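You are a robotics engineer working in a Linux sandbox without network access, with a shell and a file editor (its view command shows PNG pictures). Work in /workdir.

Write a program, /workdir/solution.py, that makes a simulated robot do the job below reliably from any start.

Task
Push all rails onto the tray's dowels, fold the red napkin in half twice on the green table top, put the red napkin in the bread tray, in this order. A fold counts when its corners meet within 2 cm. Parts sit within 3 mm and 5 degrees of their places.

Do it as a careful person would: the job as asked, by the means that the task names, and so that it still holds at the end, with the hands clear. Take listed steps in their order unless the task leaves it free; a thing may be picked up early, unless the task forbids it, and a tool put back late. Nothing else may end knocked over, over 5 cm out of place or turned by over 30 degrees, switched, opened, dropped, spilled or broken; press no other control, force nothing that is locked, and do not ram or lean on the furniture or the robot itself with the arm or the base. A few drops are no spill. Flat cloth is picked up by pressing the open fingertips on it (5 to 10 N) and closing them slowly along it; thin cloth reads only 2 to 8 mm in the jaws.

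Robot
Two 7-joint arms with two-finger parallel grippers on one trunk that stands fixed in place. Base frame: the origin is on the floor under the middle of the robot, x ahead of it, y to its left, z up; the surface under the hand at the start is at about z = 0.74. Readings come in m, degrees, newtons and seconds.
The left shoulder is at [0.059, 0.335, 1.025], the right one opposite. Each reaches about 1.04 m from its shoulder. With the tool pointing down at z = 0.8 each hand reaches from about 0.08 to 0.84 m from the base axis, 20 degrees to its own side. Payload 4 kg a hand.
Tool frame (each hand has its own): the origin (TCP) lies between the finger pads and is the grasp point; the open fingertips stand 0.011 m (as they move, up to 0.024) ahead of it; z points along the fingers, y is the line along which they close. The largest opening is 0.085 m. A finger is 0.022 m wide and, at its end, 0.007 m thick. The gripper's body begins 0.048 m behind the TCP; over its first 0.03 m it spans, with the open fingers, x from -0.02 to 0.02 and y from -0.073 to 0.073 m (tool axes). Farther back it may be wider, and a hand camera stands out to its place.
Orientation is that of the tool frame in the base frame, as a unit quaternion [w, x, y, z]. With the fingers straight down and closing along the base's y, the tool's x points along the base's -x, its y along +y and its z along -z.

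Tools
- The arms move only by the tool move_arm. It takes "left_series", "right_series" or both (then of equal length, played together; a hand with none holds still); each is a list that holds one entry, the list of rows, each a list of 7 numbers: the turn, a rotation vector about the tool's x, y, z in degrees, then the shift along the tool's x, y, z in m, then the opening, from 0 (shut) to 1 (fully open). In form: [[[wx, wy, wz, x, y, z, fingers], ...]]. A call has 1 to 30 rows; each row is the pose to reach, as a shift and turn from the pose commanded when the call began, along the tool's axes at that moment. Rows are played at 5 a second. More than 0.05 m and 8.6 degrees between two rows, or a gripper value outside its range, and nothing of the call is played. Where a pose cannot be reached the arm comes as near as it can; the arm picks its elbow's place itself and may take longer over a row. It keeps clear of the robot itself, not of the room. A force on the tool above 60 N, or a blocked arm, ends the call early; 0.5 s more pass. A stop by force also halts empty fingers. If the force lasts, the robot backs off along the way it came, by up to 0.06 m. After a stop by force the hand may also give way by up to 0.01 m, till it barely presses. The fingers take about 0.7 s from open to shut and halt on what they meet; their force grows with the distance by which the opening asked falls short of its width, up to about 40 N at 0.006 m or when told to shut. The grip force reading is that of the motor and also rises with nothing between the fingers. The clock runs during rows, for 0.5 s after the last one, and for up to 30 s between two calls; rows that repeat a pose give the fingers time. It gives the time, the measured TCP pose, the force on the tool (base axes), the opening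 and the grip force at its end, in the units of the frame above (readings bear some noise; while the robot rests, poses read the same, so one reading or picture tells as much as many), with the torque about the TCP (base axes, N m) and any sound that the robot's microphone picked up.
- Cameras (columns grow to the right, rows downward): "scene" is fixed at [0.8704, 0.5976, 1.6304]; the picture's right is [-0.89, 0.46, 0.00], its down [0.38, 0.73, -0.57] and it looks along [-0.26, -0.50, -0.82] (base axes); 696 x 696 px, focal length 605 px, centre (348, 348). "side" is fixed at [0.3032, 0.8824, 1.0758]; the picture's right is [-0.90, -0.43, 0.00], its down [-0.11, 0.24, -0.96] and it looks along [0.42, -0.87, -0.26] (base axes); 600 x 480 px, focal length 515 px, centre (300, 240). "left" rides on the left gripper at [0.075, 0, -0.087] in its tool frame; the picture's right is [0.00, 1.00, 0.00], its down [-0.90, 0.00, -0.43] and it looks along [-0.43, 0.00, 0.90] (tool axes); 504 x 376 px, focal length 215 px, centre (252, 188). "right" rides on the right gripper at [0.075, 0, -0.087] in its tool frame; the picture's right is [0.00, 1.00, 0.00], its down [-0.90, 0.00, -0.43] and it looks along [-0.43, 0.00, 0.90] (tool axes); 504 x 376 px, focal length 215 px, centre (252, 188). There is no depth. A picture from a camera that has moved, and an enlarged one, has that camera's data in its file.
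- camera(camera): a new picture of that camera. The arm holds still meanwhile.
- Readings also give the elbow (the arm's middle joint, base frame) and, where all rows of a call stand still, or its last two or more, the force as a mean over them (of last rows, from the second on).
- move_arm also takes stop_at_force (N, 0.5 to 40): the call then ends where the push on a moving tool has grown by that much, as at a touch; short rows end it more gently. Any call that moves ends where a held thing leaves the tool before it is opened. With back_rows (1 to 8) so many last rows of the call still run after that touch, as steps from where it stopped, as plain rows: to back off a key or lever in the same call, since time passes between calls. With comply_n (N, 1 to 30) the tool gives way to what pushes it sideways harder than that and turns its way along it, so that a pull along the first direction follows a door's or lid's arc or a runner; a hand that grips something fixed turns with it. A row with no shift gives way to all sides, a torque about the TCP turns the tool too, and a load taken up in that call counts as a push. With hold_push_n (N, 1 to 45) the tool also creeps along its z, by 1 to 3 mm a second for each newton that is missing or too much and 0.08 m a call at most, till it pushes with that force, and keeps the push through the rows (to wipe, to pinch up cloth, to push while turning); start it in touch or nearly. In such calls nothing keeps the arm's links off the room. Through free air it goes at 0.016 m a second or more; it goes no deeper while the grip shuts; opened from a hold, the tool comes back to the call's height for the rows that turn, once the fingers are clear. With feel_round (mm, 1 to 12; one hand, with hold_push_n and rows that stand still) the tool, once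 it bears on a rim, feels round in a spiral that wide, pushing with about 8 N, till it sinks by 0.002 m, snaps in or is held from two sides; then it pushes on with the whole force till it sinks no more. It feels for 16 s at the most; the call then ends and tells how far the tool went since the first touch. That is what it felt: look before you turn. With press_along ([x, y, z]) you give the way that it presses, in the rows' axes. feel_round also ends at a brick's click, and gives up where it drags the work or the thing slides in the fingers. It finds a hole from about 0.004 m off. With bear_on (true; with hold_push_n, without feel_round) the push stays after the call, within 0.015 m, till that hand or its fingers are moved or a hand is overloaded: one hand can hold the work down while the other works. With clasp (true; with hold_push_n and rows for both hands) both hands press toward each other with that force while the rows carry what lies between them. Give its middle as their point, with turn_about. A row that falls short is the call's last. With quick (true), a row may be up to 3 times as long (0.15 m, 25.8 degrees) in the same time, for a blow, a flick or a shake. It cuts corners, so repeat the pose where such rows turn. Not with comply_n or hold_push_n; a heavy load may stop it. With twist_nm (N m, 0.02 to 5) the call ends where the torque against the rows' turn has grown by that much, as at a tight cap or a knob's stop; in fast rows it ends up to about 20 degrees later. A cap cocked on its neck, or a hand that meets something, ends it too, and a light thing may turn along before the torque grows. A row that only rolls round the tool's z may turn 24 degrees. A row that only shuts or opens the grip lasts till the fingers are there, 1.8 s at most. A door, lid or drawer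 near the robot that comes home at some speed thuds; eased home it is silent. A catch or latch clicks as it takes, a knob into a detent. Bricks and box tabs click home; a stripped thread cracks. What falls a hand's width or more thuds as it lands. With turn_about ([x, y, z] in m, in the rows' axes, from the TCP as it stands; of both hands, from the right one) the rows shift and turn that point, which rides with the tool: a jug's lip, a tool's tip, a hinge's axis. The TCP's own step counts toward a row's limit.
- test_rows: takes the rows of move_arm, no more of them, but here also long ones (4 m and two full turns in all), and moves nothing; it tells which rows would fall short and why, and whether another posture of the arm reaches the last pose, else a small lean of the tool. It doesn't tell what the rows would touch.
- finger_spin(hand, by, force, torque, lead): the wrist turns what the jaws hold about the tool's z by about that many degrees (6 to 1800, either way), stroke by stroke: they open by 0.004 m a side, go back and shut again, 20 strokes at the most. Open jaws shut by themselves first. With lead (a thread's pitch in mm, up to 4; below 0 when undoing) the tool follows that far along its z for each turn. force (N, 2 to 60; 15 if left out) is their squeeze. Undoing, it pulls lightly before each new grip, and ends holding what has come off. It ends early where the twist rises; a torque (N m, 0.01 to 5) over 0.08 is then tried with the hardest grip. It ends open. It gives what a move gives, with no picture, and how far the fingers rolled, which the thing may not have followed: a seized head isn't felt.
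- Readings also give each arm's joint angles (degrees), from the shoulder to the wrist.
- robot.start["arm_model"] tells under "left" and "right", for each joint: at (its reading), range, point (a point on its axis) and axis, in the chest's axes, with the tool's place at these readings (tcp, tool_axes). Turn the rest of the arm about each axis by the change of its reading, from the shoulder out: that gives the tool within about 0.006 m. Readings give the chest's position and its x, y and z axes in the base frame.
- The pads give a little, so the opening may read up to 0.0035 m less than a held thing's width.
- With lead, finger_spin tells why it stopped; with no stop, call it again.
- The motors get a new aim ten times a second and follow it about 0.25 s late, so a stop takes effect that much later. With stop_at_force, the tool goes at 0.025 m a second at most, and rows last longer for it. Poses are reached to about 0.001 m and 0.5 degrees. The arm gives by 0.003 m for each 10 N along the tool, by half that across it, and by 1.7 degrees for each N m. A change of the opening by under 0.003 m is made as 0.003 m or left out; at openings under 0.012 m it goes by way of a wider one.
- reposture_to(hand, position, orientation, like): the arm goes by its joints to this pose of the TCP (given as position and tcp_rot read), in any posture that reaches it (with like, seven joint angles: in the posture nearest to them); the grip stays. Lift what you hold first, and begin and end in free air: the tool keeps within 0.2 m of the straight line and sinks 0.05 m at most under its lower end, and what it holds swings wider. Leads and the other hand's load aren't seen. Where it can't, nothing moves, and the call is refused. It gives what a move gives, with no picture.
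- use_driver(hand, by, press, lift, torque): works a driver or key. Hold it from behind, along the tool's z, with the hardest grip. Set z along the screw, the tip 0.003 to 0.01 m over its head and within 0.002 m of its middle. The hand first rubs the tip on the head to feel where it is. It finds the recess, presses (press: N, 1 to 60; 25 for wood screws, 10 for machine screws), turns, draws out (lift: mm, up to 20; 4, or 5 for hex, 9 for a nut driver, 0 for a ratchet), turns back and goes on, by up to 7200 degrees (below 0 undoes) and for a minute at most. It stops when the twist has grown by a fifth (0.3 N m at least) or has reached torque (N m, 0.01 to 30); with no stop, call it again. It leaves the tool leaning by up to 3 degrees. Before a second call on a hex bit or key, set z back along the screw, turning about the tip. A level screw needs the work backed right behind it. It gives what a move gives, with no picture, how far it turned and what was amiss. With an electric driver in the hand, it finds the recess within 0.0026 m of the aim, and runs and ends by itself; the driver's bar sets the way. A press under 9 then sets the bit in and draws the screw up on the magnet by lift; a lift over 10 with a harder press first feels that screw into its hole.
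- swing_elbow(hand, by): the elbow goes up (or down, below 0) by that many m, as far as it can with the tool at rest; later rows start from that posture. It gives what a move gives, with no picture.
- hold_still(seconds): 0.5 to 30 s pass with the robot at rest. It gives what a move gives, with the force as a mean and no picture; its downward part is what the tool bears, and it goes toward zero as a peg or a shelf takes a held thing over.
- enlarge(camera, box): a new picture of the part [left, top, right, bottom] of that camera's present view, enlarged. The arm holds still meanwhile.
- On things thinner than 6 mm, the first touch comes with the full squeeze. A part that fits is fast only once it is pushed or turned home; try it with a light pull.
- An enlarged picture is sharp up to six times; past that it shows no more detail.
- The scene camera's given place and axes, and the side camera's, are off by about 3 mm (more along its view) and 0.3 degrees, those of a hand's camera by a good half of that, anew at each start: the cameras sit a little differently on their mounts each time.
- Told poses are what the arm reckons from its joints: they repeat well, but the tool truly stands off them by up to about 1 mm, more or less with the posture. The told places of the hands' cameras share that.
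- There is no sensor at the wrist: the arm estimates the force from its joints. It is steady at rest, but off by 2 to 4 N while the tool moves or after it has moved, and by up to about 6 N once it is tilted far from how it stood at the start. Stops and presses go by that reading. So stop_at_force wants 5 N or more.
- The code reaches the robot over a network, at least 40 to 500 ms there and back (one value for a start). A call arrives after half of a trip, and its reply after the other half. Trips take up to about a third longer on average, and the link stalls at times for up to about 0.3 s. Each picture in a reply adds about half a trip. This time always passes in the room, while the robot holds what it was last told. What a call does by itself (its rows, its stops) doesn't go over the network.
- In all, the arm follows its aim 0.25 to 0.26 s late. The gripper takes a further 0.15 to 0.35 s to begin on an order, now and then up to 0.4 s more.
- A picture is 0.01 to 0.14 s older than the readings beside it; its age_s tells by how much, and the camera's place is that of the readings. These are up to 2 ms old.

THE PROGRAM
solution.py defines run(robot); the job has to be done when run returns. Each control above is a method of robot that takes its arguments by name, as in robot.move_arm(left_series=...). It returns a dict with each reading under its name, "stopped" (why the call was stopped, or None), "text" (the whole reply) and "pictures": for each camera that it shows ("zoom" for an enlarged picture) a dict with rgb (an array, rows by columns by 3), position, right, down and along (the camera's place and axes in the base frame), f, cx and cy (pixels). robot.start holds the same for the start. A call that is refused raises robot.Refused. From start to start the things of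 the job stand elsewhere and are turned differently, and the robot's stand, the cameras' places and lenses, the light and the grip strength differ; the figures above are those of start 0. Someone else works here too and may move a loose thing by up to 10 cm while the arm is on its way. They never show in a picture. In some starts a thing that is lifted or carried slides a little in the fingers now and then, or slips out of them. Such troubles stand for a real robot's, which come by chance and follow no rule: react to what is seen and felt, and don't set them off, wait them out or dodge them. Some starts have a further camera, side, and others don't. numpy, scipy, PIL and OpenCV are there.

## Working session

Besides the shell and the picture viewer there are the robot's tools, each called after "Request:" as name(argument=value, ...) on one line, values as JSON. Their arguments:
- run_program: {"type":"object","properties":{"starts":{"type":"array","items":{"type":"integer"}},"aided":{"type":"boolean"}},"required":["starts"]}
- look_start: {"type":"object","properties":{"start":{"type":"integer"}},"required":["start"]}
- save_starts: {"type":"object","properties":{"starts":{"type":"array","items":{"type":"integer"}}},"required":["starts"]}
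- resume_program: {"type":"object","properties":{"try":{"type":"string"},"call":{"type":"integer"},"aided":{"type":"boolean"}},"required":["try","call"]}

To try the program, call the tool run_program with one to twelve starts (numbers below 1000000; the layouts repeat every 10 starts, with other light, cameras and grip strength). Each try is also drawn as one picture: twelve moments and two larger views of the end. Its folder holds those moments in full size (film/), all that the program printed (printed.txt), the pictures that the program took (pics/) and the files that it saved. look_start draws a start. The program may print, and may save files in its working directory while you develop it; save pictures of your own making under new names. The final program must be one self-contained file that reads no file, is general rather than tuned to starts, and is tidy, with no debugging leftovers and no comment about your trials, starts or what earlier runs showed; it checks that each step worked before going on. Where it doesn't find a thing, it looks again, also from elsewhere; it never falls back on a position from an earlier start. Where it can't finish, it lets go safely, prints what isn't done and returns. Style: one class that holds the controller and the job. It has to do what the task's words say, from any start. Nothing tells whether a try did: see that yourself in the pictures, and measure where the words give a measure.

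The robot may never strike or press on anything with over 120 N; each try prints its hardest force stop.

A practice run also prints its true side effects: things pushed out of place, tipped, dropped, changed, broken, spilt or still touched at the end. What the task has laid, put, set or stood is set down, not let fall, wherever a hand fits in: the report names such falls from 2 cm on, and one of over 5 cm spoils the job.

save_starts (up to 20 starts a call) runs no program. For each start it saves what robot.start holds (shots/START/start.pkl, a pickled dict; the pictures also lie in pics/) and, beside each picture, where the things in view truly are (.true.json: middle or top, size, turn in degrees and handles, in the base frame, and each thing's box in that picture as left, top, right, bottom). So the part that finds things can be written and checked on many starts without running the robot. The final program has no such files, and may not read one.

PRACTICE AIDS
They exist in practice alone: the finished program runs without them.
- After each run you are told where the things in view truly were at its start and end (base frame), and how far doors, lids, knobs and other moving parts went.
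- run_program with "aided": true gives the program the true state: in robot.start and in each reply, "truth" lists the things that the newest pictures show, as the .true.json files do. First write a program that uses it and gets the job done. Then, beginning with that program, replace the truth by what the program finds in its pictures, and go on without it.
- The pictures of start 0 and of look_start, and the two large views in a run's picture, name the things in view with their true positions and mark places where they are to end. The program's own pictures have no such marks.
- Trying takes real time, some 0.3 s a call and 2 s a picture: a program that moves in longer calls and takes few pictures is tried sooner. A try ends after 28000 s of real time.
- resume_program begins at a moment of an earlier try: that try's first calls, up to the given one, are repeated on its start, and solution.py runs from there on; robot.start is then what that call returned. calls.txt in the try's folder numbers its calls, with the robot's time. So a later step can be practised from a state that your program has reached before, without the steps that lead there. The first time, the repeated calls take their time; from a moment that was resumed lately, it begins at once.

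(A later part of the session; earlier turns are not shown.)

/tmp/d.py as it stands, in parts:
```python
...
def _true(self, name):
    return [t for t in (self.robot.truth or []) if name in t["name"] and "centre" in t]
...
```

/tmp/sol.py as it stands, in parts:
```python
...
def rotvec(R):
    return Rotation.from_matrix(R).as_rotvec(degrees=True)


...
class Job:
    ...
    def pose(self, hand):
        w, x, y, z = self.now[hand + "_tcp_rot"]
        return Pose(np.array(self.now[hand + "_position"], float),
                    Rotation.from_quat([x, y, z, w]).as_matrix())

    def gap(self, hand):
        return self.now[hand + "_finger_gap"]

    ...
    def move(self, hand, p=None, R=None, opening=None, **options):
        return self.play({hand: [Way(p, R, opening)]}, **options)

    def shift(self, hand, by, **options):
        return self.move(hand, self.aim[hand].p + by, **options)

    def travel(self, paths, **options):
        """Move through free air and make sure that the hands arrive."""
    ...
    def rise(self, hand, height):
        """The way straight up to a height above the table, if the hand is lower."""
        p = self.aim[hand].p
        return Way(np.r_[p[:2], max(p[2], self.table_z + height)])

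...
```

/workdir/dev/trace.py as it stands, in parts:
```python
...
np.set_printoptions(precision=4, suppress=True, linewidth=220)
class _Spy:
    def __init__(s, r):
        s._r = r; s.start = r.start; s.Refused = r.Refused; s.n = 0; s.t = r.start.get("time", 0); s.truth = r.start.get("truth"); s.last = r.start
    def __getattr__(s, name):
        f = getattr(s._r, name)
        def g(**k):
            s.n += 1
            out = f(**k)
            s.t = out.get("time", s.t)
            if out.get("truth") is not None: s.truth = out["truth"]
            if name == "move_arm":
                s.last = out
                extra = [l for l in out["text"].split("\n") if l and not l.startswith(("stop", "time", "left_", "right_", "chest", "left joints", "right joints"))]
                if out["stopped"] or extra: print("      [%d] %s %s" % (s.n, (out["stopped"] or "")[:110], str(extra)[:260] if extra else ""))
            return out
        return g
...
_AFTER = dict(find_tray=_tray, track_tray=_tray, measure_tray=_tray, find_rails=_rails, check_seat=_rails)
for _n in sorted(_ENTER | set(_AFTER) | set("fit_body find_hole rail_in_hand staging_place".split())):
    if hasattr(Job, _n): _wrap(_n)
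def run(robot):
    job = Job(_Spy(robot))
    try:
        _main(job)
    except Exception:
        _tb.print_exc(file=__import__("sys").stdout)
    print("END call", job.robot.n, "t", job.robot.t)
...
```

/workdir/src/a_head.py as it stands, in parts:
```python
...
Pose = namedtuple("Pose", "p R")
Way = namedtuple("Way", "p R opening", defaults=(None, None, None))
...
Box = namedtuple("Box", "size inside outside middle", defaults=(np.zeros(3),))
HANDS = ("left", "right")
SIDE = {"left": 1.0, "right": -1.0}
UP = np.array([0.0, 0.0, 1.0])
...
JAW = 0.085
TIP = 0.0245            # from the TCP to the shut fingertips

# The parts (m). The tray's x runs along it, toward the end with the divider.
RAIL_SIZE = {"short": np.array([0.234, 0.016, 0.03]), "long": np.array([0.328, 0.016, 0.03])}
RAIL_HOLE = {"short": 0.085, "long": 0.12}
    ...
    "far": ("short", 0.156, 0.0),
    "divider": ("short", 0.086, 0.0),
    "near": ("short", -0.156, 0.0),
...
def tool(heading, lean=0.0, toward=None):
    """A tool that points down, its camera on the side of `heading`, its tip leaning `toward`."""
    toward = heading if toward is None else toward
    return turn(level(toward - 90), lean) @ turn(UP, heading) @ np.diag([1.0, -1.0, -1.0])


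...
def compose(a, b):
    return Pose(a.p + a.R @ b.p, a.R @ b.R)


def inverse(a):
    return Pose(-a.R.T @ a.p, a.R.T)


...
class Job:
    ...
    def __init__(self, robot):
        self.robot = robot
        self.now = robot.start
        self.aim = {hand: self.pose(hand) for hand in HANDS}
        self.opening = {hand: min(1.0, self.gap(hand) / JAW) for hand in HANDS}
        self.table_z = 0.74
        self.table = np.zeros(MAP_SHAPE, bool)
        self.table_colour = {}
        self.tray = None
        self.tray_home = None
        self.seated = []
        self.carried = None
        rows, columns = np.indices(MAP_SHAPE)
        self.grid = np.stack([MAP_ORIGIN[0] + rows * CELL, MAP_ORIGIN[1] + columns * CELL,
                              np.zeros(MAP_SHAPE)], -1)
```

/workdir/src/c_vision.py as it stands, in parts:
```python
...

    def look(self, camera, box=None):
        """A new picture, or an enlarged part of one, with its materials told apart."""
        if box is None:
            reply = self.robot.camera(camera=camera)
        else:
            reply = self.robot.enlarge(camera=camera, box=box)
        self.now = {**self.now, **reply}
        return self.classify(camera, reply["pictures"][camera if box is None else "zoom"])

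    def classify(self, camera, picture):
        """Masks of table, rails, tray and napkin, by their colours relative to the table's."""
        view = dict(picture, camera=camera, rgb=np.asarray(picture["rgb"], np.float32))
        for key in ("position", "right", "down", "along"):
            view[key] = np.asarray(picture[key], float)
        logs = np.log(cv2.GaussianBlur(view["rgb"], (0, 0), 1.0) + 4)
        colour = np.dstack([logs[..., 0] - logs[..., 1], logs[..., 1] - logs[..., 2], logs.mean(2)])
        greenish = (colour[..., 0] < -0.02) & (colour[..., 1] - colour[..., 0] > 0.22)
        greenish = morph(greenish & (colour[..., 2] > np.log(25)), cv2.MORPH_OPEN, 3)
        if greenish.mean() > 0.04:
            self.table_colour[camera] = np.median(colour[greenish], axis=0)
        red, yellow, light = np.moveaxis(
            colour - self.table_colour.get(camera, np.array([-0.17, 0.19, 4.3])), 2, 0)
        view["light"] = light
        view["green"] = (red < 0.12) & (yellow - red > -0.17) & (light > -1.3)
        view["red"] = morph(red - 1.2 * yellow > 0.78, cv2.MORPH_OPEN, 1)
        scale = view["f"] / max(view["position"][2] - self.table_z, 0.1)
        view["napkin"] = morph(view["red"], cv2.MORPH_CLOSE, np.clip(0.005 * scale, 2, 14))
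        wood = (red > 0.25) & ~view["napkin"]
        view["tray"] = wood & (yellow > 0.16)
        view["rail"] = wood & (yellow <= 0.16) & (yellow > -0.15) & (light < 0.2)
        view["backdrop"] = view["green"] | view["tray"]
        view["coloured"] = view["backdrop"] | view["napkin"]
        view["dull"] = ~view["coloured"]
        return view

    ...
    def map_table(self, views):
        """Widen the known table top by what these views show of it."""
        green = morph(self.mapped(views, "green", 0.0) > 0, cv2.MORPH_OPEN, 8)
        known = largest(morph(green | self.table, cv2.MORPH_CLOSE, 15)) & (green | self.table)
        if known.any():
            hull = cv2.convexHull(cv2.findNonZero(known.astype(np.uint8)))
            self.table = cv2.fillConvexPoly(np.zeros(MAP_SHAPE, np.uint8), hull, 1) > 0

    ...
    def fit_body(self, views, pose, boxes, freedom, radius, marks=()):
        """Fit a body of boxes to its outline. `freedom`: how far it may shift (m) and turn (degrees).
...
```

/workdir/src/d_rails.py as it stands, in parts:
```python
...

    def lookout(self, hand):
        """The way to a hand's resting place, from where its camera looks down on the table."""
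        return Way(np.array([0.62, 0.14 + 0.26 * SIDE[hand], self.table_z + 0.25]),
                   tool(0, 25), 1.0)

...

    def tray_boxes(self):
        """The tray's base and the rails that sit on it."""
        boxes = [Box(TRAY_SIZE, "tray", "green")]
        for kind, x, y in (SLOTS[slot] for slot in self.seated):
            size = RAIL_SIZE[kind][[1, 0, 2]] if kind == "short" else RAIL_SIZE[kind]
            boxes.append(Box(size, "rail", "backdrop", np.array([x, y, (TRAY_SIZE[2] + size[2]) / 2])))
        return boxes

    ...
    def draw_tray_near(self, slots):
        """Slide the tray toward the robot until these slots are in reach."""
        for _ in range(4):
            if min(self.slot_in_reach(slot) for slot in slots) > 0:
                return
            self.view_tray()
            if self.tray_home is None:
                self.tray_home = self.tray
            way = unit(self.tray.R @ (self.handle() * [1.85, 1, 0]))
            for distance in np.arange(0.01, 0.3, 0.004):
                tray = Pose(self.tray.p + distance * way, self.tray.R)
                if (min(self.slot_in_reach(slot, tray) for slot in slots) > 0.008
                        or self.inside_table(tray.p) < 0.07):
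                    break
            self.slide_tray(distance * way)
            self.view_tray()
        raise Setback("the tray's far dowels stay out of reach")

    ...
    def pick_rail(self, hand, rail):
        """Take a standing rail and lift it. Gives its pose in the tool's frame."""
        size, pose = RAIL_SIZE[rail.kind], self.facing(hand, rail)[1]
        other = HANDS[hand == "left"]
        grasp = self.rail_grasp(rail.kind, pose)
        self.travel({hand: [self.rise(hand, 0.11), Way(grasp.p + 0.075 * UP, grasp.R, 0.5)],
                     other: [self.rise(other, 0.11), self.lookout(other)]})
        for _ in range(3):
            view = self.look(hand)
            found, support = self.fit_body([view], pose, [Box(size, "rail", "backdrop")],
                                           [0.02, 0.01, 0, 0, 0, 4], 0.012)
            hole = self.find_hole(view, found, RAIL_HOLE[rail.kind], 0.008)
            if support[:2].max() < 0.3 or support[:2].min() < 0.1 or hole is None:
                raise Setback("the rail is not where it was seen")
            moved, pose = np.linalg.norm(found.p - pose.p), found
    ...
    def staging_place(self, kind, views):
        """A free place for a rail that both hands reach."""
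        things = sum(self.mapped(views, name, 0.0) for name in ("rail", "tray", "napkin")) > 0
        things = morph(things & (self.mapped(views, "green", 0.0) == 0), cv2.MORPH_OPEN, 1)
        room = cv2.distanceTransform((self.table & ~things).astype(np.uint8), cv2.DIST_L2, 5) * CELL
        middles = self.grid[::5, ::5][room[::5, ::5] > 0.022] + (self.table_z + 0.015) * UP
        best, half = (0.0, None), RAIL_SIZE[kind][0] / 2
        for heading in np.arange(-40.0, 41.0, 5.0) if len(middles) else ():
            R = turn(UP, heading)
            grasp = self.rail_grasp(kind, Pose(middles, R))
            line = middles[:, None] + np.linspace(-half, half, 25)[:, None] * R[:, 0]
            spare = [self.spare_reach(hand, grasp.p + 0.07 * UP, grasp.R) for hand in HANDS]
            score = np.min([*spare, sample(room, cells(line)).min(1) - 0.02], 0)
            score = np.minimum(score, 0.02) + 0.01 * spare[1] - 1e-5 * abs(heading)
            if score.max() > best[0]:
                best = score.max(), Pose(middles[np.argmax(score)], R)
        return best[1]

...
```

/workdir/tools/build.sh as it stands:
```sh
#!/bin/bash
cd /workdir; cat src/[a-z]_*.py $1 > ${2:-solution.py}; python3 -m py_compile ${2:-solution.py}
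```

```bash
cd /workdir && python3 - <<'E'
p='src/c_vision.py'; s=open(p).read()
a=s.index('    def look('); b=s.index('    def classify')
s=s[:a]+'''    def look(self, camera, box=None):
        """A new picture, or an enlarged part of one, with its materials told apart."""
        if box is None:
            picture = self.robot.camera(camera=camera)["pictures"][camera]
        else:
            picture = self.robot.enlarge(camera=camera, box=box)["pictures"]["zoom"]
        view = self.classify(camera, picture)
        if camera in HANDS:
            axes = ("right", "down", "along")
            told = Pose(view["position"], np.stack([view[axis] for axis in axes], 1))
            there = self.pose(camera)
            eye = compose(there, self.mount.setdefault(camera, compose(inverse(there), told)))
            view.update(zip(axes, eye.R.T), position=eye.p)
        return view

    def calibrate(self, hand):
        """Correct the place of a hand's camera by where it sees the wide open fingertips."""
        view, there = self.look(hand, [118, 150, 386, 350]), self.pose(hand)
        pads = [Box(PAD, "dull", "coloured", np.array([0, side * (self.gap(hand) + PAD[1]) / 2,
                                                       PAD_END - PAD[2] / 2])) for side in (-1, 1)]
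        seen, support = self.fit_body([view], there, pads, [0.01, 0.01, 0.01, 0, 0, 0], 0.008)
        if support.sum() > 1.2:
            self.mount[hand].p[:] -= there.R.T @ (seen.p - there.p)
            self.calibrated.add(hand)

'''+s[b:]
open(p,'w').write(s)

p='src/a_head.py'; s=open(p).read()
s=s.replace('''TIP = 0.0245            # from the TCP to the shut fingertips
''','''TIP = 0.0245            # from the TCP to the shut fingertips
PAD = np.array([0.022, 0.007, 0.03])
PAD_END = 0.0085        # from the TCP to the rounded corners of the open fingertips
''')
s=s.replace('''        self.table_colour = {}
''','''        self.table_colour = {}
        self.mount = {}
        self.calibrated = set()
''')
open(p,'w').write(s)

p='src/d_rails.py'; s=open(p).read()
a=s.index('    def lookout'); b=s.index('    def tray_boxes')
s=s[:a]+'''    def lookout(self, hand, y=None):
        """The ways to a place, by default at its own side, from where a hand looks down."""
        y = 0.36 * SIDE[hand] if y is None else y
        return [self.rise(hand, 0.13), Way(np.array([0.62, y, self.table_z + 0.25]), tool(0, 25), 1.0)]

    def survey(self, aside=0.0):
        """Pictures of the table from both hands and from the scene camera."""
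        self.travel({"left": self.lookout("left", 0.36 + aside),
                     "right": self.lookout("right", -0.12 + aside)}, settle=1)
        for hand in set(HANDS) - self.calibrated:
            self.calibrate(hand)
        views = [self.look(camera) for camera in (*HANDS, "scene")]
        self.map_table(views)
        return views

'''+s[b:]
s=s.replace("other: [self.rise(other, 0.11), self.lookout(other)]})","other: self.lookout(other)}, settle=1)")
s=s.replace("> 0.008\n                        or self.inside_table","> 0.013\n                        or self.inside_table")
s=s.replace('''        middles = self.grid[::5, ::5][room[::5, ::5] > 0.022] + (self.table_z + 0.015) * UP
''','''        middles = self.grid[::5, ::5][room[::5, ::5] > 0.022] + (self.table_z + 0.015) * UP
        middles = middles[middles[:, 1] > -0.1]
''')
s=s.replace("+ 0.01 * spare[1] - 1e-5 * abs(heading)","- 0.01 * np.abs(middles[:, 1] - 0.05) - 1e-5 * abs(heading)")
s=s.replace("            if score.max() > best[0]:","            if score.max() > best[0]:")
s=s.replace("best, half = (0.0, None)","best, half = (-0.002, None)")
open(p,'w').write(s)

p='dev/trace.py'; s=open(p).read()
s=s.replace('''class _Spy:''','''import sys as _sys, builtins as _bi
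_log = open("log.txt", "w")
def print(*a, **k):
    _bi.print(*a, file=_log, flush=True)
    if a and isinstance(a[0], str) and a[0][:1].isupper(): _bi.print(str(" ".join(map(str, a)))[:150])
class _Spy:''')
s=s.replace('''_tb.print_exc(file=__import__("sys").stdout)''','''print("Crash", _tb.format_exc()[-140:]); _tb.print_exc(file=_log)''')
s=s.replace('''"fit_body find_hole''','''"calibrate fit_body find_hole''')
open(p,'w').write(s)
E
tools/build.sh dev/trace.py
```

```text
(no output)
```

Request:
run_program(starts=[1,4,6], aided=true)

```text
start 1: the program ran to its end; ended at 535 s after 382 calls; force stops 0; side effects: none; picture: runs/011_start1/film.png
truly, at the start (base frame, m): short tray rail middle [0.658, 0.085, 0.755], turned -162.0 degrees; short tray rail middle [0.747, 0.191, 0.755], turned 179.0 degrees; short tray rail middle [0.71, 0.241, 0.755], turned 0.0 degrees; long tray rail middle [0.72, 0.303, 0.755], turned -8.0 degrees; long tray rail middle [0.691, 0.423, 0.755], turned -13.0 degrees; red napkin middle [0.696, -0.08, 0.758], its own corners [[0.727, -0.055, 0.741], [0.767, -0.117, 0.759], [0.688, -0.214, 0.741], [0.616, 0.012, 0.741]], 32% lying open; green table top top [0.77, -0.08, 0.74], turned -90.0 degrees; bread tray inside top [0.675, -0.415, 0.752], turned -90.0 degrees; bread tray middle [0.71, -0.415, 0.758], turned -90.0 degrees
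truly, at the end (base frame, m): short tray rail middle [0.872, -0.44, 0.767], turned 85.0 degrees; short tray rail middle [0.801, -0.435, 0.767], turned 85.0 degrees; short tray rail middle [0.561, -0.416, 0.767], turned -95.0 degrees; long tray rail middle [0.706, -0.554, 0.767], turned -5.0 degrees; long tray rail middle [0.726, -0.302, 0.767], turned -5.0 degrees; red napkin middle [0.694, -0.078, 0.756], its own corners [[0.727, -0.055, 0.741], [0.768, -0.116, 0.758], [0.687, -0.218, 0.741], [0.616, 0.012, 0.741]], 33% lying open; green table top top [0.77, -0.08, 0.74], turned -90.0 degrees; bread tray inside top [0.681, -0.425, 0.752], turned -95.0 degrees; bread tray middle [0.716, -0.428, 0.758], turned -95.0 degrees
The divider rail, once more: the rail does not go onto its dowels
The divider rail, once more: the rail does not go onto its dowels
The divider rail, once more: the rail does not go onto its dowels
The left rail, once more: the jaws did not close on the rail
END call 382 t 534.8

start 4: the program ran to its end; ended at 83 s after 74 calls; force stops 0; side effects: none; picture: runs/011_start4/film.png
truly, at the start (base frame, m): short tray rail middle [0.707, -0.051, 0.755], turned -1.0 degrees; short tray rail middle [0.811, 0.026, 0.755], turned 6.0 degrees; short tray rail middle [0.693, 0.123, 0.755], turned -167.0 degrees; long tray rail middle [0.71, 0.189, 0.755], turned 0.0 degrees; long tray rail middle [0.777, 0.321, 0.755], turned 2.0 degrees; red napkin middle [0.634, -0.218, 0.755], its own corners [[0.674, -0.182, 0.741], [0.724, -0.252, 0.76], [0.641, -0.31, 0.741], [0.537, -0.122, 0.742]], 36% lying open; green table top top [0.77, -0.18, 0.74], turned -90.0 degrees; bread tray inside top [0.675, -0.515, 0.752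], turned -90.0 degrees
truly, at the end (base frame, m): short tray rail middle [0.713, -0.028, 0.748], turned 1.0 degrees; short tray rail middle [0.811, 0.026, 0.755], turned 6.0 degrees; short tray rail middle [0.693, 0.123, 0.755], turned -167.0 degrees; long tray rail middle [0.71, 0.189, 0.755], turned 0.0 degrees; long tray rail middle [0.777, 0.321, 0.755], turned 2.0 degrees; red napkin middle [0.634, -0.218, 0.755], its own corners [[0.674, -0.182, 0.741], [0.724, -0.252, 0.76], [0.641, -0.31, 0.741], [0.537, -0.122, 0.742]], 36% lying open; green table top top [0.77, -0.18, 0.74], turned -90.0 degrees; bread tray inside top [0.561, -0.555, 0.751], turned -93.0 degrees
The far rail, once more: stopped in row 5 (right hand): the held thing left the tool; the commanded pose is now the measured one
The far rail, once more: the rail is not where it was seen
The far rail, once more: the rail is not where it was seen
The far rail, once more: the rail is not where it was seen
The far rail, once more: the rail is not where it was seen
The far rail, once more: the rail is not where it was seen
The far rail, once more: the rail is not where it was seen
The far rail, once more: the rail is not where it was seen
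Crash  line 841, in build_tray
    raise Setback("the %s rail is not on its dowels" % slot)
<run_path>.Setback: the far rail is not on its dowels

END call 74 t 82.3

start 6: the program ran to its end; ended at 129 s after 75 calls; force stops 0; side effects: bread rail0 is still touched; picture: runs/011_start6/film.png
truly, at the start (base frame, m): short tray rail middle [0.667, 0.16, 0.755], turned -16.0 degrees; short tray rail middle [0.724, 0.508, 0.755], turned -177.0 degrees; short tray rail middle [0.641, 0.263, 0.755], turned -17.0 degrees; long tray rail middle [0.741, 0.343, 0.755], turned 4.0 degrees; long tray rail middle [0.71, 0.387, 0.755], turned 0.0 degrees; red napkin middle [0.696, -0.03, 0.758], its own corners [[0.727, -0.005, 0.741], [0.767, -0.067, 0.759], [0.688, -0.164, 0.741], [0.616, 0.062, 0.741]], 32% lying open; green table top top [0.77, -0.03, 0.74], turned -90.0 degrees; bread tray inside top [0.675, -0.365, 0.752], turned -90.0 degrees
truly, at the end (base frame, m): short tray rail middle [0.657, -0.417, 0.824], turned -159.0 degrees; short tray rail middle [0.724, 0.508, 0.755], turned -177.0 degrees; short tray rail middle [0.641, 0.263, 0.755], turned -17.0 degrees; long tray rail middle [0.741, 0.343, 0.755], turned 4.0 degrees; long tray rail middle [0.71, 0.387, 0.755], turned 0.0 degrees; red napkin middle [0.695, -0.031, 0.757], its own corners [[0.727, -0.005, 0.741], [0.766, -0.068, 0.757], [0.681, -0.172, 0.741], [0.616, 0.062, 0.741]], 32% lying open; green table top top [0.77, -0.03, 0.74], turned -90.0 degrees; bread tray inside top [0.642, -0.312, 0.752], turned 9.0 degrees; bread tray middle [0.636, -0.277, 0.758], turned 9.0 degrees
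The far rail, once more: the tray is not in view
Refused: row 1 steps farther than a row can; nothing moved

END call 75 t 128.6
```

```bash
cd /workdir; grep -vE 'fit_body|find_hole|true:|track_tray' runs/011_start6/log.txt | cut -c1-230 | head -60; echo ======; grep -vE 'fit_body|find_hole|track_tray' runs/011_start4/log.txt | sed -n 14,28p | cut -c1-260
```

```text
> measure_tray ()  [call 0 t=0]
  < calibrate = None [call 3 cpu 0.0]
  < calibrate = None [call 4 cpu 0.0]
  < find_tray = None [call 7 cpu 0.2]
     tray P([ 0.7109 -0.3645  0.747 ]|[ 0.2 -0.   0. ]) err mm [0.9 0.5] true yaw -90.0 tilt 0 table_z 0.7400
     tray P([ 0.711  -0.3638  0.747 ]|[ 0.2 -0.   0. ]) err mm [1.  1.2] true yaw -90.0 tilt 0 table_z 0.7400
   tray P([ 0.7109 -0.3637  0.7477]|[ 0.3 -0.   0. ]) err mm [0.9 1.3] true yaw -90.0 tilt 0 table_z 0.7407
> draw_tray_near ((far))  [call 9 t=14]
     tray P([ 0.7107 -0.3649  0.7477]|[ 0.2 -0.   0. ]) err mm [0.7 0.1] true yaw -90.0 tilt 0 table_z 0.7407
  > slide_tray ([-0.1208 -0.036  -0.    ])  [call 11 t=15]
       tray P([ 0.7111 -0.3644  0.7477]|[ 0.1 -0.   0. ]) err mm [1.1 0.6] true yaw -90.0 tilt 0 table_z 0.7407
     tray P([ 0.5939 -0.4081  0.7477]|[-2.9 -0.   0. ]) err mm [ 0.9 -0.1] true yaw -93.0 tilt 1 table_z 0.7407
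> fetch_rail (short, 0.0000)  [call 20 t=32]
  < find_rails = ((long, P([0.711  0.389  0.7557]|[0. 0. 0.]), True), (short, P([0.6414 0.2682 0.7557]|[-18.   0.   0.]), True), (long, P([0.74   0.3464 0.7557]|[4. 0. 0.]), True), (short, P([0.7244 0.5117 0.7557]|[4. 0. 0.]), Tru
  > pick_rail (right, (short, P([0.6703 0.1627 0.7557]|[-14.   0.   0.]), True))  [call 24 t=36]
  < pick_rail = P([-0.0079 -0.      0.014 ]|[   0.   -30.  -179.9]) [call 28 cpu 0.0]
< fetch_rail = P([-0.0079 -0.      0.014 ]|[   0.   -30.  -179.9]) [call 28 cpu 1.1]
> seat_rail (far, P([-0.0079 -0.      0.014 ]|[   0.   -30.  -179.9]))  [call 28 t=46]
  < rail_in_hand = (P([-0.0073 -0.0003  0.0143]|[   0.1  -30.  -180. ]), view) [call 29 cpu 0.1]
  < rail_in_hand = (P([-0.0072  0.      0.0116]|[  -0.2  -30.3 -179.8]), view) [call 30 cpu 0.1]
  < rail_in_hand = (P([-0.0077  0.0001  0.0143]|[  -0.2  -29.4 -179.8]), view) [call 32 cpu 0.0]
     tray P([ 0.5945 -0.4087  0.7477]|[-3.1 -0.   0. ]) err mm [ 1.5 -0.7] true yaw -93.0 tilt 1 table_z 0.7407
      [35] stopped in row 8 (right hand): the force on the tool changed by as much as was asked; the commanded pose now l 
  < rail_in_hand = (P([-0.0055 -0.0004  0.0059]|[  -0.1  -36.1 -179.9]), view) [call 38 cpu 0.0]
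     tray P([ 0.5945 -0.4087  0.7477]|[-3.1 -0.   0. ]) err mm [25.5 -8.7] true yaw -94.0 tilt 8 table_z 0.7407
     tray P([ 0.5945 -0.4087  0.7477]|[-3.1 -0.   0. ]) err mm [ 30.5 128.3] true yaw -1.0 tilt 25 table_z 0.7407
  ! find_tray: the tray is not in view [call 42]
! seat_rail: the tray is not in view [call 42]
The far rail, once more: the tray is not in view
> let_go ()  [call 42 t=66]
  > lay_rail (right, P([-0.0079 -0.      0.014 ]|[   0.   -30.  -179.9]), P([0.6684 0.1596 0.7557]|[-15.4   0.    0. ]))  [call 42 t=66]
      [45] stopped in row 4 (right hand): the force on the tool changed by as much as was asked; the commanded pose now l 
> draw_tray_near ((far))  [call 47 t=79]
> fetch_rail (short, 0.1200)  [call 47 t=79]
  < find_rails = ((short, P([0.6685 0.1649 0.7557]|[-16.   0.   0.]), True), (long, P([0.711  0.391  0.7557]|[0. 0. 0.]), True), (short, P([0.7246 0.5094 0.7557]|[4. 0. 0.]), True), (long, P([0.7463 0.3506 0.7557]|[2. 0. 0.]), Tru
  < staging_place = P([0.7    0.1    0.7557]|[-10.   0.   0.]) [call 51 cpu 0.2]
  > pick_rail (left, (short, P([0.6685 0.1649 0.7557]|[-16.   0.   0.]), True))  [call 51 t=81]
  < pick_rail = P([-0.0077  0.      0.0144]|[  0.  -29.8 179.9]) [call 55 cpu 0.0]
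  > lay_rail (left, P([-0.0077  0.      0.0144]|[  0.  -29.8 179.9]), P([0.7    0.1    0.7557]|[-10.   0.   0.]))  [call 55 t=91]
      [57] stopped in row 4 (left hand): the force on the tool changed by as much as was asked; the commanded pose now li 
  > pick_rail (right, (short, P([0.7    0.1    0.7557]|[-10.   0.   0.]), True))  [call 59 t=98]
  < pick_rail = P([-0.007   0.      0.0141]|[  0.  -29.2 179.9]) [call 63 cpu 0.0]
< fetch_rail = P([-0.007   0.      0.0141]|[  0.  -29.2 179.9]) [call 63 cpu 1.3]
> seat_rail (far, P([-0.007   0.      0.0141]|[  0.  -29.2 179.9]))  [call 63 t=107]
  < rail_in_hand = (P([-0.0072 -0.      0.0141]|[  -0.3  -29.2 -179.9]), view) [call 64 cpu 0.0]
  < rail_in_hand = (P([-0.0071  0.0001  0.0119]|[  -0.4  -29.4 -179.9]), view) [call 65 cpu 0.0]
  < rail_in_hand = (P([-0.0075  0.      0.0145]|[  -0.3  -28.6 -179.9]), view) [call 67 cpu 0.0]
     tray P([ 0.5945 -0.4087  0.7477]|[-3.1 -0.   0. ]) err mm [ -41.5 -131.7] true yaw 9.0 tilt 0 table_z 0.7407
     tray P([ 0.5945 -0.4087  0.7477]|[-3.1 -0.   0. ]) err mm [ -41.5 -131.7] true yaw 9.0 tilt 0 table_z 0.7407
  < find_tray = None [call 71 cpu 0.1]
     tray P([ 0.637  -0.2762  0.7477]|[-80.9   0.    0. ]) err mm [1.  0.8] true yaw 9.0 tilt 0 table_z 0.7407
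     tray P([ 0.6372 -0.2775  0.7477]|[-80.9   0.   -0. ]) err mm [ 1.2 -0.5] true yaw 9.0 tilt 0 table_z 0.7407
      [74]  ['right hand out of reach, approached as far as the arm can: row 26 (row 26: joint 6 at its end (1 is at the shoulder); short by 0.01 m and 8.0 degrees)']
Refused: row 1 steps farther than a row can; nothing moved

Traceback (most recent call last):
  File "solution.py", line 926, in run
    _main(job)
======
     true: [('s', [0.707, -0.051, 0.755], -1.0, 0), ('s', [0.811, 0.026, 0.755], 6.0, 0), ('s', [0.693, 0.123, 0.755], -167.0, 0), ('l', [0.71, 0.189, 0.755], 0.0, 0), ('l', [0.777, 0.321, 0.755], 2.0, 0)]
  > pick_rail (right, (short, P([ 0.707  -0.0477  0.7562]|[-2.  0.  0.]), True))  [call 24 t=30]
  < pick_rail = P([-0.0083  0.      0.0138]|[  0.  -30.1 179.9]) [call 28 cpu 0.1]
< fetch_rail = P([-0.0083  0.      0.0138]|[  0.  -30.1 179.9]) [call 28 cpu 1.3]
> seat_rail (far, P([-0.0083  0.      0.0138]|[  0.  -30.1 179.9]))  [call 28 t=37]
  < rail_in_hand = (P([-0.0079  0.0003  0.0141]|[  0.2 -30.1 179.8]), view) [call 29 cpu 0.0]
  < rail_in_hand = (P([-0.0078  0.0003  0.0127]|[  0.2 -30.4 179.8]), view) [call 30 cpu 0.0]
      [31] stopped in row 5 (right hand): the held thing left the tool; the commanded pose is now the measured one 
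! seat_rail: stopped in row 5 (right hand): the held thing left the tool; the commanded pose is now the measured one [call 31]
The far rail, once more: stopped in row 5 (right hand): the held thing left the tool; the commanded pose is now the measured one
> let_go ()  [call 31 t=39]
> draw_tray_near ((far))  [call 32 t=40]
> fetch_rail (short, 0.1200)  [call 32 t=40]
  < find_rails = ((long, P([0.778  0.3253 0.7562]|[2. 0. 0.]), True), (long, P([0.71   0.193  0.7562]|[0. 0. 0.]), True), (short, P([0.693  0.1262 0.7562]|[12.  0.  0.]), True), (short, P([0.8096 0.0267 0.7562]|[6. 0. 0.]), True), (short, P([ 0.71   -0.021   0
     true: [('s', [0.713, -0.028, 0.748], 1.0, 90), ('s', [0.811, 0.026, 0.755], 6.0, 0), ('s', [0.693, 0.123, 0.755], -167.0, 0), ('l', [0.71, 0.189, 0.755], 0.0, 0), ('l', [0.777, 0.321, 0.755], 2.0, 0)]
```

```bash
cd /workdir && grep -vE 'fit_body|find_hole|true:|track_tray' runs/011_start1/log.txt | cut -c1-150 | sed -n '1,75p'
```

```text
> measure_tray ()  [call 0 t=0]
  < calibrate = None [call 3 cpu 0.0]
  < calibrate = None [call 4 cpu 0.0]
  < find_tray = None [call 7 cpu 0.3]
     tray P([ 0.711  -0.4172  0.747 ]|[-0.  0. -0.]) err mm [ 1.  -2.2] true yaw -90.0 tilt 0 table_z 0.7400
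     tray P([ 0.7101 -0.4139  0.747 ]|[ 0.1  0.  -0. ]) err mm [0.1 1.1] true yaw -90.0 tilt 0 table_z 0.7400
   tray P([ 0.7103 -0.414   0.7463]|[ 0.1  0.  -0. ]) err mm [0.3 1. ] true yaw -90.0 tilt 0 table_z 0.7393
> draw_tray_near ((far))  [call 9 t=12]
     tray P([ 0.71   -0.415   0.7463]|[0.1 0.  0. ]) err mm [-0. -0.] true yaw -90.0 tilt 0 table_z 0.7393
  > slide_tray ([-0.1132 -0.0335  0.    ])  [call 11 t=13]
       tray P([ 0.7119 -0.4141  0.7463]|[0. 0. 0.]) err mm [1.9 0.9] true yaw -90.0 tilt 0 table_z 0.7393
     tray P([ 0.6004 -0.4533  0.7463]|[-2.8  0.   0. ]) err mm [-0.6  1.7] true yaw -93.0 tilt 0 table_z 0.7393
> fetch_rail (short, 0.0000)  [call 20 t=28]
  < find_rails = ((long, P([0.7208 0.3034 0.7543]|[-8.  0.  0.]), True), (long, P([0.6905 0.4238 0.7543]|[-14.   0.   0.]), True), (short, P([0.6576 0
  > pick_rail (right, (short, P([0.6576 0.0866 0.7543]|[18.  0.  0.]), True))  [call 24 t=32]
  < pick_rail = P([-0.0083  0.      0.0142]|[  0.  -30.2 179.9]) [call 28 cpu 0.0]
< fetch_rail = P([-0.0083  0.      0.0142]|[  0.  -30.2 179.9]) [call 28 cpu 1.2]
> seat_rail (far, P([-0.0083  0.      0.0142]|[  0.  -30.2 179.9]))  [call 28 t=40]
  < rail_in_hand = (P([-0.0082  0.0001  0.0142]|[  -0.2  -30.2 -180. ]), view) [call 29 cpu 0.1]
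  < rail_in_hand = (P([-0.0083  0.0002  0.0139]|[  -0.2  -30.1 -180. ]), view) [call 30 cpu 0.0]
  < rail_in_hand = (P([-0.0084  0.0001  0.0139]|[  -0.2  -29.9 -180. ]), view) [call 32 cpu 0.0]
     tray P([ 0.6019 -0.4556  0.7463]|[-2.8  0.   0. ]) err mm [ 0.9 -0.6] true yaw -93.0 tilt 0 table_z 0.7393
      [37] stopped in row 6 (right hand): the force on the tool changed by as much as was asked; the commanded pose now l 
  < rail_in_hand = (P([-0.0083  0.0001  0.0137]|[  -0.2  -30.2 -180. ]), view) [call 40 cpu 0.0]
     tray P([ 0.6019 -0.4555  0.7463]|[-2.9  0.  -0. ]) err mm [ 0.9 -0.5] true yaw -93.0 tilt 0 table_z 0.7393
      [45] stopped in row 6 (right hand): the force on the tool changed by as much as was asked; the commanded pose now l 
  < rail_in_hand = (P([-0.0083  0.0001  0.0138]|[  -0.2  -30.2 -180. ]), view) [call 48 cpu 0.0]
     tray P([ 0.6022 -0.4557  0.7463]|[-2.9  0.   0. ]) err mm [ 1.2 -0.7] true yaw -93.0 tilt 0 table_z 0.7393
      [53] stopped in row 9 (right hand): the force on the tool changed by as much as was asked; the commanded pose now l 
> check_seat (far)  [call 56 t=76]
     tray P([ 0.6022 -0.4557  0.7463]|[-2.9  0.   0. ]) err mm [ 0.2 -1.7] true yaw -93.0 tilt 0 table_z 0.7393
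> draw_tray_near ((divider))  [call 57 t=76]
> fetch_rail (short, 0.0000)  [call 57 t=76]
  < find_rails = ((long, P([0.7202 0.3045 0.7543]|[-8.  0.  0.]), True), (long, P([0.6901 0.4244 0.7543]|[-14.   0.   0.]), True), (short, P([0.709  0
  < staging_place = P([0.75   0.05   0.7543]|[-5.  0.  0.]) [call 61 cpu 0.2]
  > pick_rail (left, (short, P([0.7464 0.1921 0.7543]|[-2.  0.  0.]), True))  [call 61 t=81]
  < pick_rail = P([-0.0078 -0.0001  0.0138]|[   0.   -30.  -179.8]) [call 65 cpu 0.0]
  > lay_rail (left, P([-0.0078 -0.0001  0.0138]|[   0.   -30.  -179.8]), P([0.75   0.05   0.7543]|[-5.  0.  0.]))  [call 65 t=90]
  > pick_rail (right, (short, P([0.75   0.05   0.7543]|[-5.  0.  0.]), True))  [call 69 t=97]
  < pick_rail = P([-0.0087 -0.      0.0116]|[   0.   -29.9 -180. ]) [call 73 cpu 0.0]
< fetch_rail = P([-0.0087 -0.      0.0116]|[   0.   -29.9 -180. ]) [call 73 cpu 1.8]
> seat_rail (divider, P([-0.0087 -0.      0.0116]|[   0.   -29.9 -180. ]))  [call 73 t=104]
  < rail_in_hand = (P([-0.0079  0.0001  0.0121]|[  -0.2  -29.9 -179.9]), view) [call 74 cpu 0.1]
  < rail_in_hand = (P([-0.0077  0.0001  0.0103]|[  -0.2  -30.3 -179.9]), view) [call 75 cpu 0.1]
  < rail_in_hand = (P([-0.008  -0.      0.0113]|[  -0.2  -29.9 -179.9]), view) [call 77 cpu 0.0]
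     tray P([ 0.603  -0.455   0.7463]|[-3.1  0.   0. ]) err mm [ 1. -1.] true yaw -93.0 tilt 0 table_z 0.7393
      [81] stopped in row 6 (right hand): the force on the tool changed by as much as was asked; the commanded pose now l 
  < rail_in_hand = (P([-0.008  0.     0.011]|[  -0.2  -29.8 -179.9]), view) [call 84 cpu 0.0]
     tray P([ 0.6029 -0.4551  0.7463]|[-3.2 -0.   0. ]) err mm [ 0.9 -1.1] true yaw -93.0 tilt 0 table_z 0.7393
      [89] stopped in row 5 (right hand): the force on the tool changed by as much as was asked; the commanded pose now l 
  < rail_in_hand = (P([-0.008   0.      0.0109]|[  -0.2  -30.  -179.9]), view) [call 92 cpu 0.0]
     tray P([ 0.6032 -0.455   0.7463]|[-3.1 -0.   0. ]) err mm [ 1.2 -1. ] true yaw -93.0 tilt 0 table_z 0.7393
      [95] stopped in row 6 (right hand): the force on the tool changed by as much as was asked; the commanded pose now l 
  < rail_in_hand = (P([-0.0079  0.      0.0108]|[  -0.2  -30.  -179.9]), view) [call 98 cpu 0.0]
     tray P([ 0.6029 -0.4547  0.7463]|[-3.2 -0.   0. ]) err mm [ 0.9 -0.7] true yaw -93.0 tilt 0 table_z 0.7393
      [103] stopped in row 6 (right hand): the force on the tool changed by as much as was asked; the commanded pose now l 
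  < rail_in_hand = (P([-0.0079  0.      0.0109]|[  -0.2  -30.2 -179.9]), view) [call 106 cpu 0.0]
     tray P([ 0.603  -0.4549  0.7463]|[-3.1 -0.   0. ]) err mm [ 1.  -0.9] true yaw -93.0 tilt 0 table_z 0.7393
      [111] stopped in row 6 (right hand): the force on the tool changed by as much as was asked; the commanded pose now l 
! seat_rail: the rail does not go onto its dowels [call 112]
The divider rail, once more: the rail does not go onto its dowels
> let_go ()  [call 112 t=149]
  > lay_rail (right, P([-0.0087 -0.      0.0116]|[   0.   -29.9 -180. ]), P([0.7515 0.0481 0.7543]|[-4.9  0.   0. ]))  [call 112 t=149]
      [114] stopped in row 4 (right hand): the force on the tool changed by as much as was asked; the commanded pose now l 
> draw_tray_near ((divider))  [call 116 t=158]
> fetch_rail (short, 0.1200)  [call 116 t=158]
  < find_rails = ((short, P([0.7529 0.0475 0.7543]|[-4.  0.  0.]), True), (long, P([0.693  0.4245 0.7543]|[-14.   0.   0.]), True), (short, P([0.711  
  > pick_rail (right, (short, P([0.7529 0.0475 0.7543]|[-4.  0.  0.]), True))  [call 120 t=160]
  < pick_rail = P([-0.0075  0.      0.0141]|[  0.  -30.  179.9]) [call 124 cpu 0.0]
< fetch_rail = P([-0.0075  0.      0.0141]|[  0.  -30.  179.9]) [call 124 cpu 1.1]
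> seat_rail (divider, P([-0.0075  0.      0.0141]|[  0.  -30.  179.9]))  [call 124 t=168]
  < rail_in_hand = (P([-0.0077  0.0001  0.0139]|[  0.1 -30.  179.9]), view) [call 125 cpu 0.1]
  < rail_in_hand = (P([-0.0076  0.0001  0.0126]|[  0.  -30.2 179.9]), view) [call 126 cpu 0.1]
  < rail_in_hand = (P([-0.0078  0.      0.0127]|[  0.  -30.  179.9]), view) [call 128 cpu 0.0]
     tray P([ 0.6031 -0.456   0.7463]|[-3.1 -0.   0. ]) err mm [ 1.1 -2. ] true yaw -93.0 tilt 0 table_z 0.7393
```

```bash
cd /workdir && sed -n 76,84p runs/011_start1/calls.txt; sed -n 31,38p runs/011_start6/calls.txt; cat > dev/p3.py <<'E'
def _main(job):
    h = "right"; job.opening[h] = 0.0
    def rep(tag):
        t = job.pose(h); print("Z", tag, np.round(t.p * 1000, 1), np.round(rotvec(t.R @ R0.T), 2), job.now["right_ft_force"], job.now["right_ft_torque"], job.gap(h))
    R0 = job.pose(h).R
    rep("start")
    job.robot.camera(camera="scene"); print("T", [(t["centre"], t["yaw"], t["tilt"]) for t in _true(job, "tray") if t["centre"][1] < -0.2])
    job.shift(h, -0.009 * UP)
    for i in range(12):
        job.shift(h, -0.003 * UP, settle=1); rep(i)
        if job.now["right_ft_force"][2] > 28: break
    job.robot.camera(camera="scene"); print("T", [(t["centre"], t["yaw"], t["tilt"]) for t in _true(job, "tray") if t["centre"][1] < -0.2])
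    for i in range(6):
        job.shift(h, 0.003 * UP, settle=1); rep(i)
    job.robot.camera(camera="scene"); print("T", [(t["centre"], t["yaw"], t["tilt"]) for t in _true(job, "tray") if t["centre"][1] < -0.2])
E
cat dev/trace.py dev/p3.py > /tmp/d.py; tools/build.sh /tmp/d.py
```

```text
76 109.6 s move_arm
77 109.9 s enlarge
78 110.3 s camera
79 112.0 s move_arm
80 113.1 s move_arm
81 115.0 s move_arm
82 116.2 s move_arm
83 117.4 s move_arm
84 117.6 s enlarge
31 52.3 s move_arm
32 52.7 s enlarge
33 53.4 s camera
34 55.1 s move_arm
35 57.6 s move_arm
36 59.2 s move_arm
37 60.5 s move_arm
38 60.9 s enlarge
```

Request:
resume_program(try="011_start1", call=80, aided=true)

```text
start 1: the program ran to its end; ended at 132 s after 18 calls; force stops 0; side effects: bread rail1 is still touched; picture: runs/012_start1/film.png
truly, at the start (base frame, m): short tray rail middle [0.658, 0.085, 0.755], turned -162.0 degrees; short tray rail middle [0.747, 0.191, 0.755], turned 179.0 degrees; short tray rail middle [0.71, 0.241, 0.755], turned 0.0 degrees; long tray rail middle [0.72, 0.303, 0.755], turned -8.0 degrees; long tray rail middle [0.691, 0.423, 0.755], turned -13.0 degrees; red napkin middle [0.696, -0.08, 0.758], its own corners [[0.727, -0.055, 0.741], [0.767, -0.117, 0.759], [0.688, -0.214, 0.741], [0.616, 0.012, 0.741]], 32% lying open; green table top top [0.77, -0.08, 0.74], turned -90.0 degrees; bread tray inside top [0.675, -0.415, 0.752], turned -90.0 degrees; bread tray middle [0.71, -0.415, 0.758], turned -90.0 degrees
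truly, at the end (base frame, m): short tray rail middle [0.758, -0.462, 0.767], turned 87.0 degrees; short tray rail middle [0.691, -0.458, 0.791], turned 87.0 degrees; short tray rail middle [0.71, 0.241, 0.755], turned 0.0 degrees; long tray rail middle [0.72, 0.303, 0.755], turned -8.0 degrees; long tray rail middle [0.691, 0.423, 0.755], turned -13.0 degrees; red napkin middle [0.696, -0.08, 0.758], its own corners [[0.727, -0.055, 0.741], [0.767, -0.117, 0.759], [0.688, -0.214, 0.741], [0.616, 0.012, 0.741]], 32% lying open; green table top top [0.77, -0.08, 0.74], turned -90.0 degrees; bread tray inside top [0.567, -0.452, 0.751], turned -93.0 degrees; bread tray middle [0.602, -0.454, 0.757], turned -93.0 degrees
Z start [ 688.6 -460.5  816.6] [0. 0. 0.] [-1.6, 0.8, -0.6] [-0.17, -0.27, 0.03] 0.016
T [([0.758, -0.461, 0.767], 87.0, 0), ([0.689, -0.457, 0.803], 87.0, 0), ([0.602, -0.454, 0.757], -93.0, 0)]
Z 0 [ 689.5 -460.6  804.6] [-0.16  0.    0.  ] [-1.7, -0.2, 1.3] [0.1, -0.19, 0.1] 0.016
Z 1 [ 689.9 -460.6  804.4] [-0.16 -0.04 -0.16] [-0.9, 1.0, 6.4] [-0.08, 0.09, -0.05] 0.016
Z 2 [ 689.9 -460.6  804.4] [-0.26 -0.09 -0.06] [-1.1, 0.9, 10.4] [-0.3, 0.13, 0.1] 0.016
Z 3 [ 690.  -460.6  804.4] [-0.26 -0.09 -0.06] [-2.9, 1.3, 15.0] [-0.01, 0.2, -0.03] 0.016
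Z 4 [ 689.9 -460.6  804.7] [-0.26 -0.09 -0.06] [-4.1, 1.6, 19.0] [-0.19, 0.26, 0.08] 0.016
Z 5 [ 690.1 -460.7  804.6] [-0.34 -0.17 -0.04] [-5.7, 2.0, 23.5] [-0.11, 0.33, 0.03] 0.016
Z 6 [ 690.4 -460.7  804.5] [-0.41 -0.09 -0.06] [-7.4, 2.4, 27.8] [-0.15, 0.41, 0.01] 0.016
Z 7 [ 690.8 -460.6  803.9] [-0.75 -0.1  -0.13] [-8.8, 3.5, 31.9] [-0.33, 0.47, 0.02] 0.016
T [([0.758, -0.461, 0.767], 87.0, 0), ([0.691, -0.458, 0.79], 87.0, 0), ([0.602, -0.454, 0.757], -93.0, 0)]
Z 0 [ 691.  -460.7  803.9] [-0.75 -0.26 -0.09] [-5.7, 2.2, 27.5] [-0.37, 0.36, 0.11] 0.016
Z 1 [ 691.1 -460.7  803.9] [-0.75 -0.26 -0.09] [-3.8, 2.6, 23.4] [-0.21, 0.27, -0.03] 0.016
Z 2 [ 691.2 -460.7  803.9] [-0.75 -0.26 -0.09] [-1.8, 2.1, 18.9] [-0.33, 0.21, -0.02] 0.016
Z 3 [ 691.2 -460.8  803.9] [-0.75 -0.26 -0.09] [-0.3, 1.7, 14.4] [-0.47, 0.16, 0.1] 0.016
Z 4 [ 691.3 -460.8  804. ] [-0.75 -0.26 -0.09] [0.6, 0.5, 10.1] [-0.32, 0.1, 0.05] 0.016
Z 5 [ 690.8 -460.8  804. ] [-0.68 -0.29  0.08] [0.8, 0.9, 5.3] [-0.37, -0.07, 0.21] 0.016
T [([0.758, -0.462, 0.767], 87.0, 0), ([0.691, -0.458, 0.791], 87.0, 0), ([0.602, -0.454, 0.757], -93.0, 0)]
END call 18 t 131.3
```

Request:
resume_program(try="011_start6", call=34, aided=true)

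```text
start 6: the program ran to its end; ended at 82 s after 22 calls; force stops 0; side effects: bread rail0 is still touched; picture: runs/013_start6/film.png
truly, at the start (base frame, m): short tray rail middle [0.667, 0.16, 0.755], turned -16.0 degrees; short tray rail middle [0.724, 0.508, 0.755], turned -177.0 degrees; short tray rail middle [0.641, 0.263, 0.755], turned -17.0 degrees; long tray rail middle [0.741, 0.343, 0.755], turned 4.0 degrees; long tray rail middle [0.71, 0.387, 0.755], turned 0.0 degrees; red napkin middle [0.696, -0.03, 0.758], its own corners [[0.727, -0.005, 0.741], [0.767, -0.067, 0.759], [0.688, -0.164, 0.741], [0.616, 0.062, 0.741]], 32% lying open; green table top top [0.77, -0.03, 0.74], turned -90.0 degrees; bread tray inside top [0.675, -0.365, 0.752], turned -90.0 degrees
truly, at the end (base frame, m): short tray rail middle [0.75, -0.417, 0.782], turned -93.0 degrees; short tray rail middle [0.724, 0.508, 0.755], turned -177.0 degrees; short tray rail middle [0.641, 0.263, 0.755], turned -17.0 degrees; long tray rail middle [0.741, 0.343, 0.755], turned 4.0 degrees; long tray rail middle [0.71, 0.387, 0.755], turned 0.0 degrees; red napkin middle [0.696, -0.03, 0.758], its own corners [[0.727, -0.005, 0.741], [0.767, -0.067, 0.759], [0.688, -0.164, 0.741], [0.616, 0.062, 0.741]], 32% lying open; green table top top [0.77, -0.03, 0.74], turned -90.0 degrees; bread tray inside top [0.558, -0.407, 0.751], turned -93.0 degrees; bread tray middle [0.593, -0.408, 0.757], turned -93.0 degrees
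Z start [ 750.4 -415.8  823.1] [0. 0. 0.] [1.4, -2.3, 0.4] [0.57, -0.06, -0.04] 0.016
T [([0.75, -0.415, 0.807], -93.0, 1), ([0.593, -0.408, 0.757], -93.0, 1)]
Z 0 [ 750.5 -416.   810.9] [0. 0. 0.] [0.0, -5.2, -0.7] [0.91, -0.16, -0.09] 0.016
Z 1 [ 750.6 -416.1  808.5] [ 0.08  0.08 -0.02] [0.9, -6.9, 0.7] [0.89, 0.05, -0.13] 0.016
Z 2 [ 750.6 -415.7  807.5] [-0.18 -0.02 -0.08] [-0.2, -6.3, 3.7] [0.6, 0.01, -0.11] 0.016
Z 3 [ 750.7 -415.9  807.4] [-0.18 -0.02 -0.08] [-1.7, -6.2, 7.5] [0.68, 0.05, -0.12] 0.016
Z 4 [ 750.9 -416.   807.3] [-0.08  0.04 -0.18] [-3.2, -6.1, 11.1] [0.72, 0.12, -0.11] 0.016
Z 5 [ 750.8 -416.1  807.2] [-0.01 -0.2  -0.12] [-2.9, -5.8, 14.6] [0.77, 0.13, -0.17] 0.016
Z 6 [ 750.8 -416.5  807. ] [ 0.05 -0.3  -0.18] [-4.4, -5.9, 18.5] [0.82, 0.18, -0.18] 0.016
Z 7 [ 750.9 -416.6  806.9] [-0.01 -0.24 -0.27] [-5.8, -5.6, 22.1] [0.79, 0.23, -0.21] 0.016
Z 8 [ 750.7 -417.9  797.6] [ 0.15 -0.24 -0.27] [-3.5, -7.1, 12.6] [0.63, 0.02, -0.09] 0.016
Z 9 [ 750.9 -417.8  797.3] [-0.1  -0.18 -0.37] [-5.1, -6.6, 16.2] [0.53, 0.06, -0.12] 0.016
Z 10 [ 750.8 -417.9  797.1] [-0.18 -0.25 -0.35] [-6.2, -6.4, 18.8] [0.48, 0.09, -0.13] 0.016
Z 11 [ 750.9 -417.8  796.8] [-0.35 -0.41 -0.31] [-5.8, -6.1, 21.6] [0.38, 0.09, -0.16] 0.016
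T [([0.75, -0.417, 0.782], -94.0, 6), ([0.593, -0.408, 0.757], -93.0, 0)]
Z 0 [ 751.  -417.8  796.6] [-0.27 -0.33 -0.33] [-4.3, -6.1, 18.5] [0.36, 0.05, -0.17] 0.016
Z 1 [ 751.  -417.8  796.6] [-0.29 -0.31 -0.25] [-2.8, -6.4, 14.6] [0.35, 0.0, -0.11] 0.016
Z 2 [ 750.9 -417.8  796.6] [-0.26 -0.29 -0.17] [-1.4, -6.9, 10.8] [0.35, -0.05, -0.09] 0.016
Z 3 [ 750.9 -417.7  796.7] [-0.26 -0.13 -0.21] [-1.7, -6.9, 7.0] [0.3, -0.04, -0.03] 0.016
Z 4 [ 750.8 -417.7  796.8] [-0.33 -0.01 -0.08] [-0.3, -7.0, 3.3] [0.23, -0.09, -0.03] 0.016
Z 5 [ 750.7 -417.6  797. ] [-0.25  0.07 -0.1 ] [0.8, -6.1, -0.1] [0.22, -0.1, -0.06] 0.016
T [([0.75, -0.417, 0.782], -93.0, 6), ([0.593, -0.408, 0.757], -93.0, 1)]
END call 22 t 81.5
```

```bash
cd /workdir && sed -i 's/"divider": ("short", 0.086, 0.0)/"divider": ("short", 0.085, 0.0)/' src/a_head.py && cat > dev/p3.py <<'E'
def _main(job):
    h = "right"; job.opening[h] = 0.0
    def rep(tag):
        t = job.pose(h); print("Z", tag, job.now["time"], np.round(t.p * 1000, 1), np.round(rotvec(t.R @ R0.T), 2), job.now["right_ft_force"], job.now["right_ft_torque"], job.gap(h))
    R0 = job.pose(h).R
    rep("start")
    job.shift(h, -0.011 * UP, settle=1); rep("near")
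    job.move(h, rows=3, hold_push_n=12, feel_round=4, press_along=[*map(float, -R0[2])]); rep("felt")
    _bi.print(job.now["text"][:600])
    job.robot.camera(camera="scene"); print("T", [(t["centre"], t["yaw"], t["tilt"]) for t in _true(job, "tray") if t["centre"][1] < -0.2])
E
cat dev/trace.py dev/p3.py > /tmp/d.py; tools/build.sh /tmp/d.py
```

```text
(no output)
```

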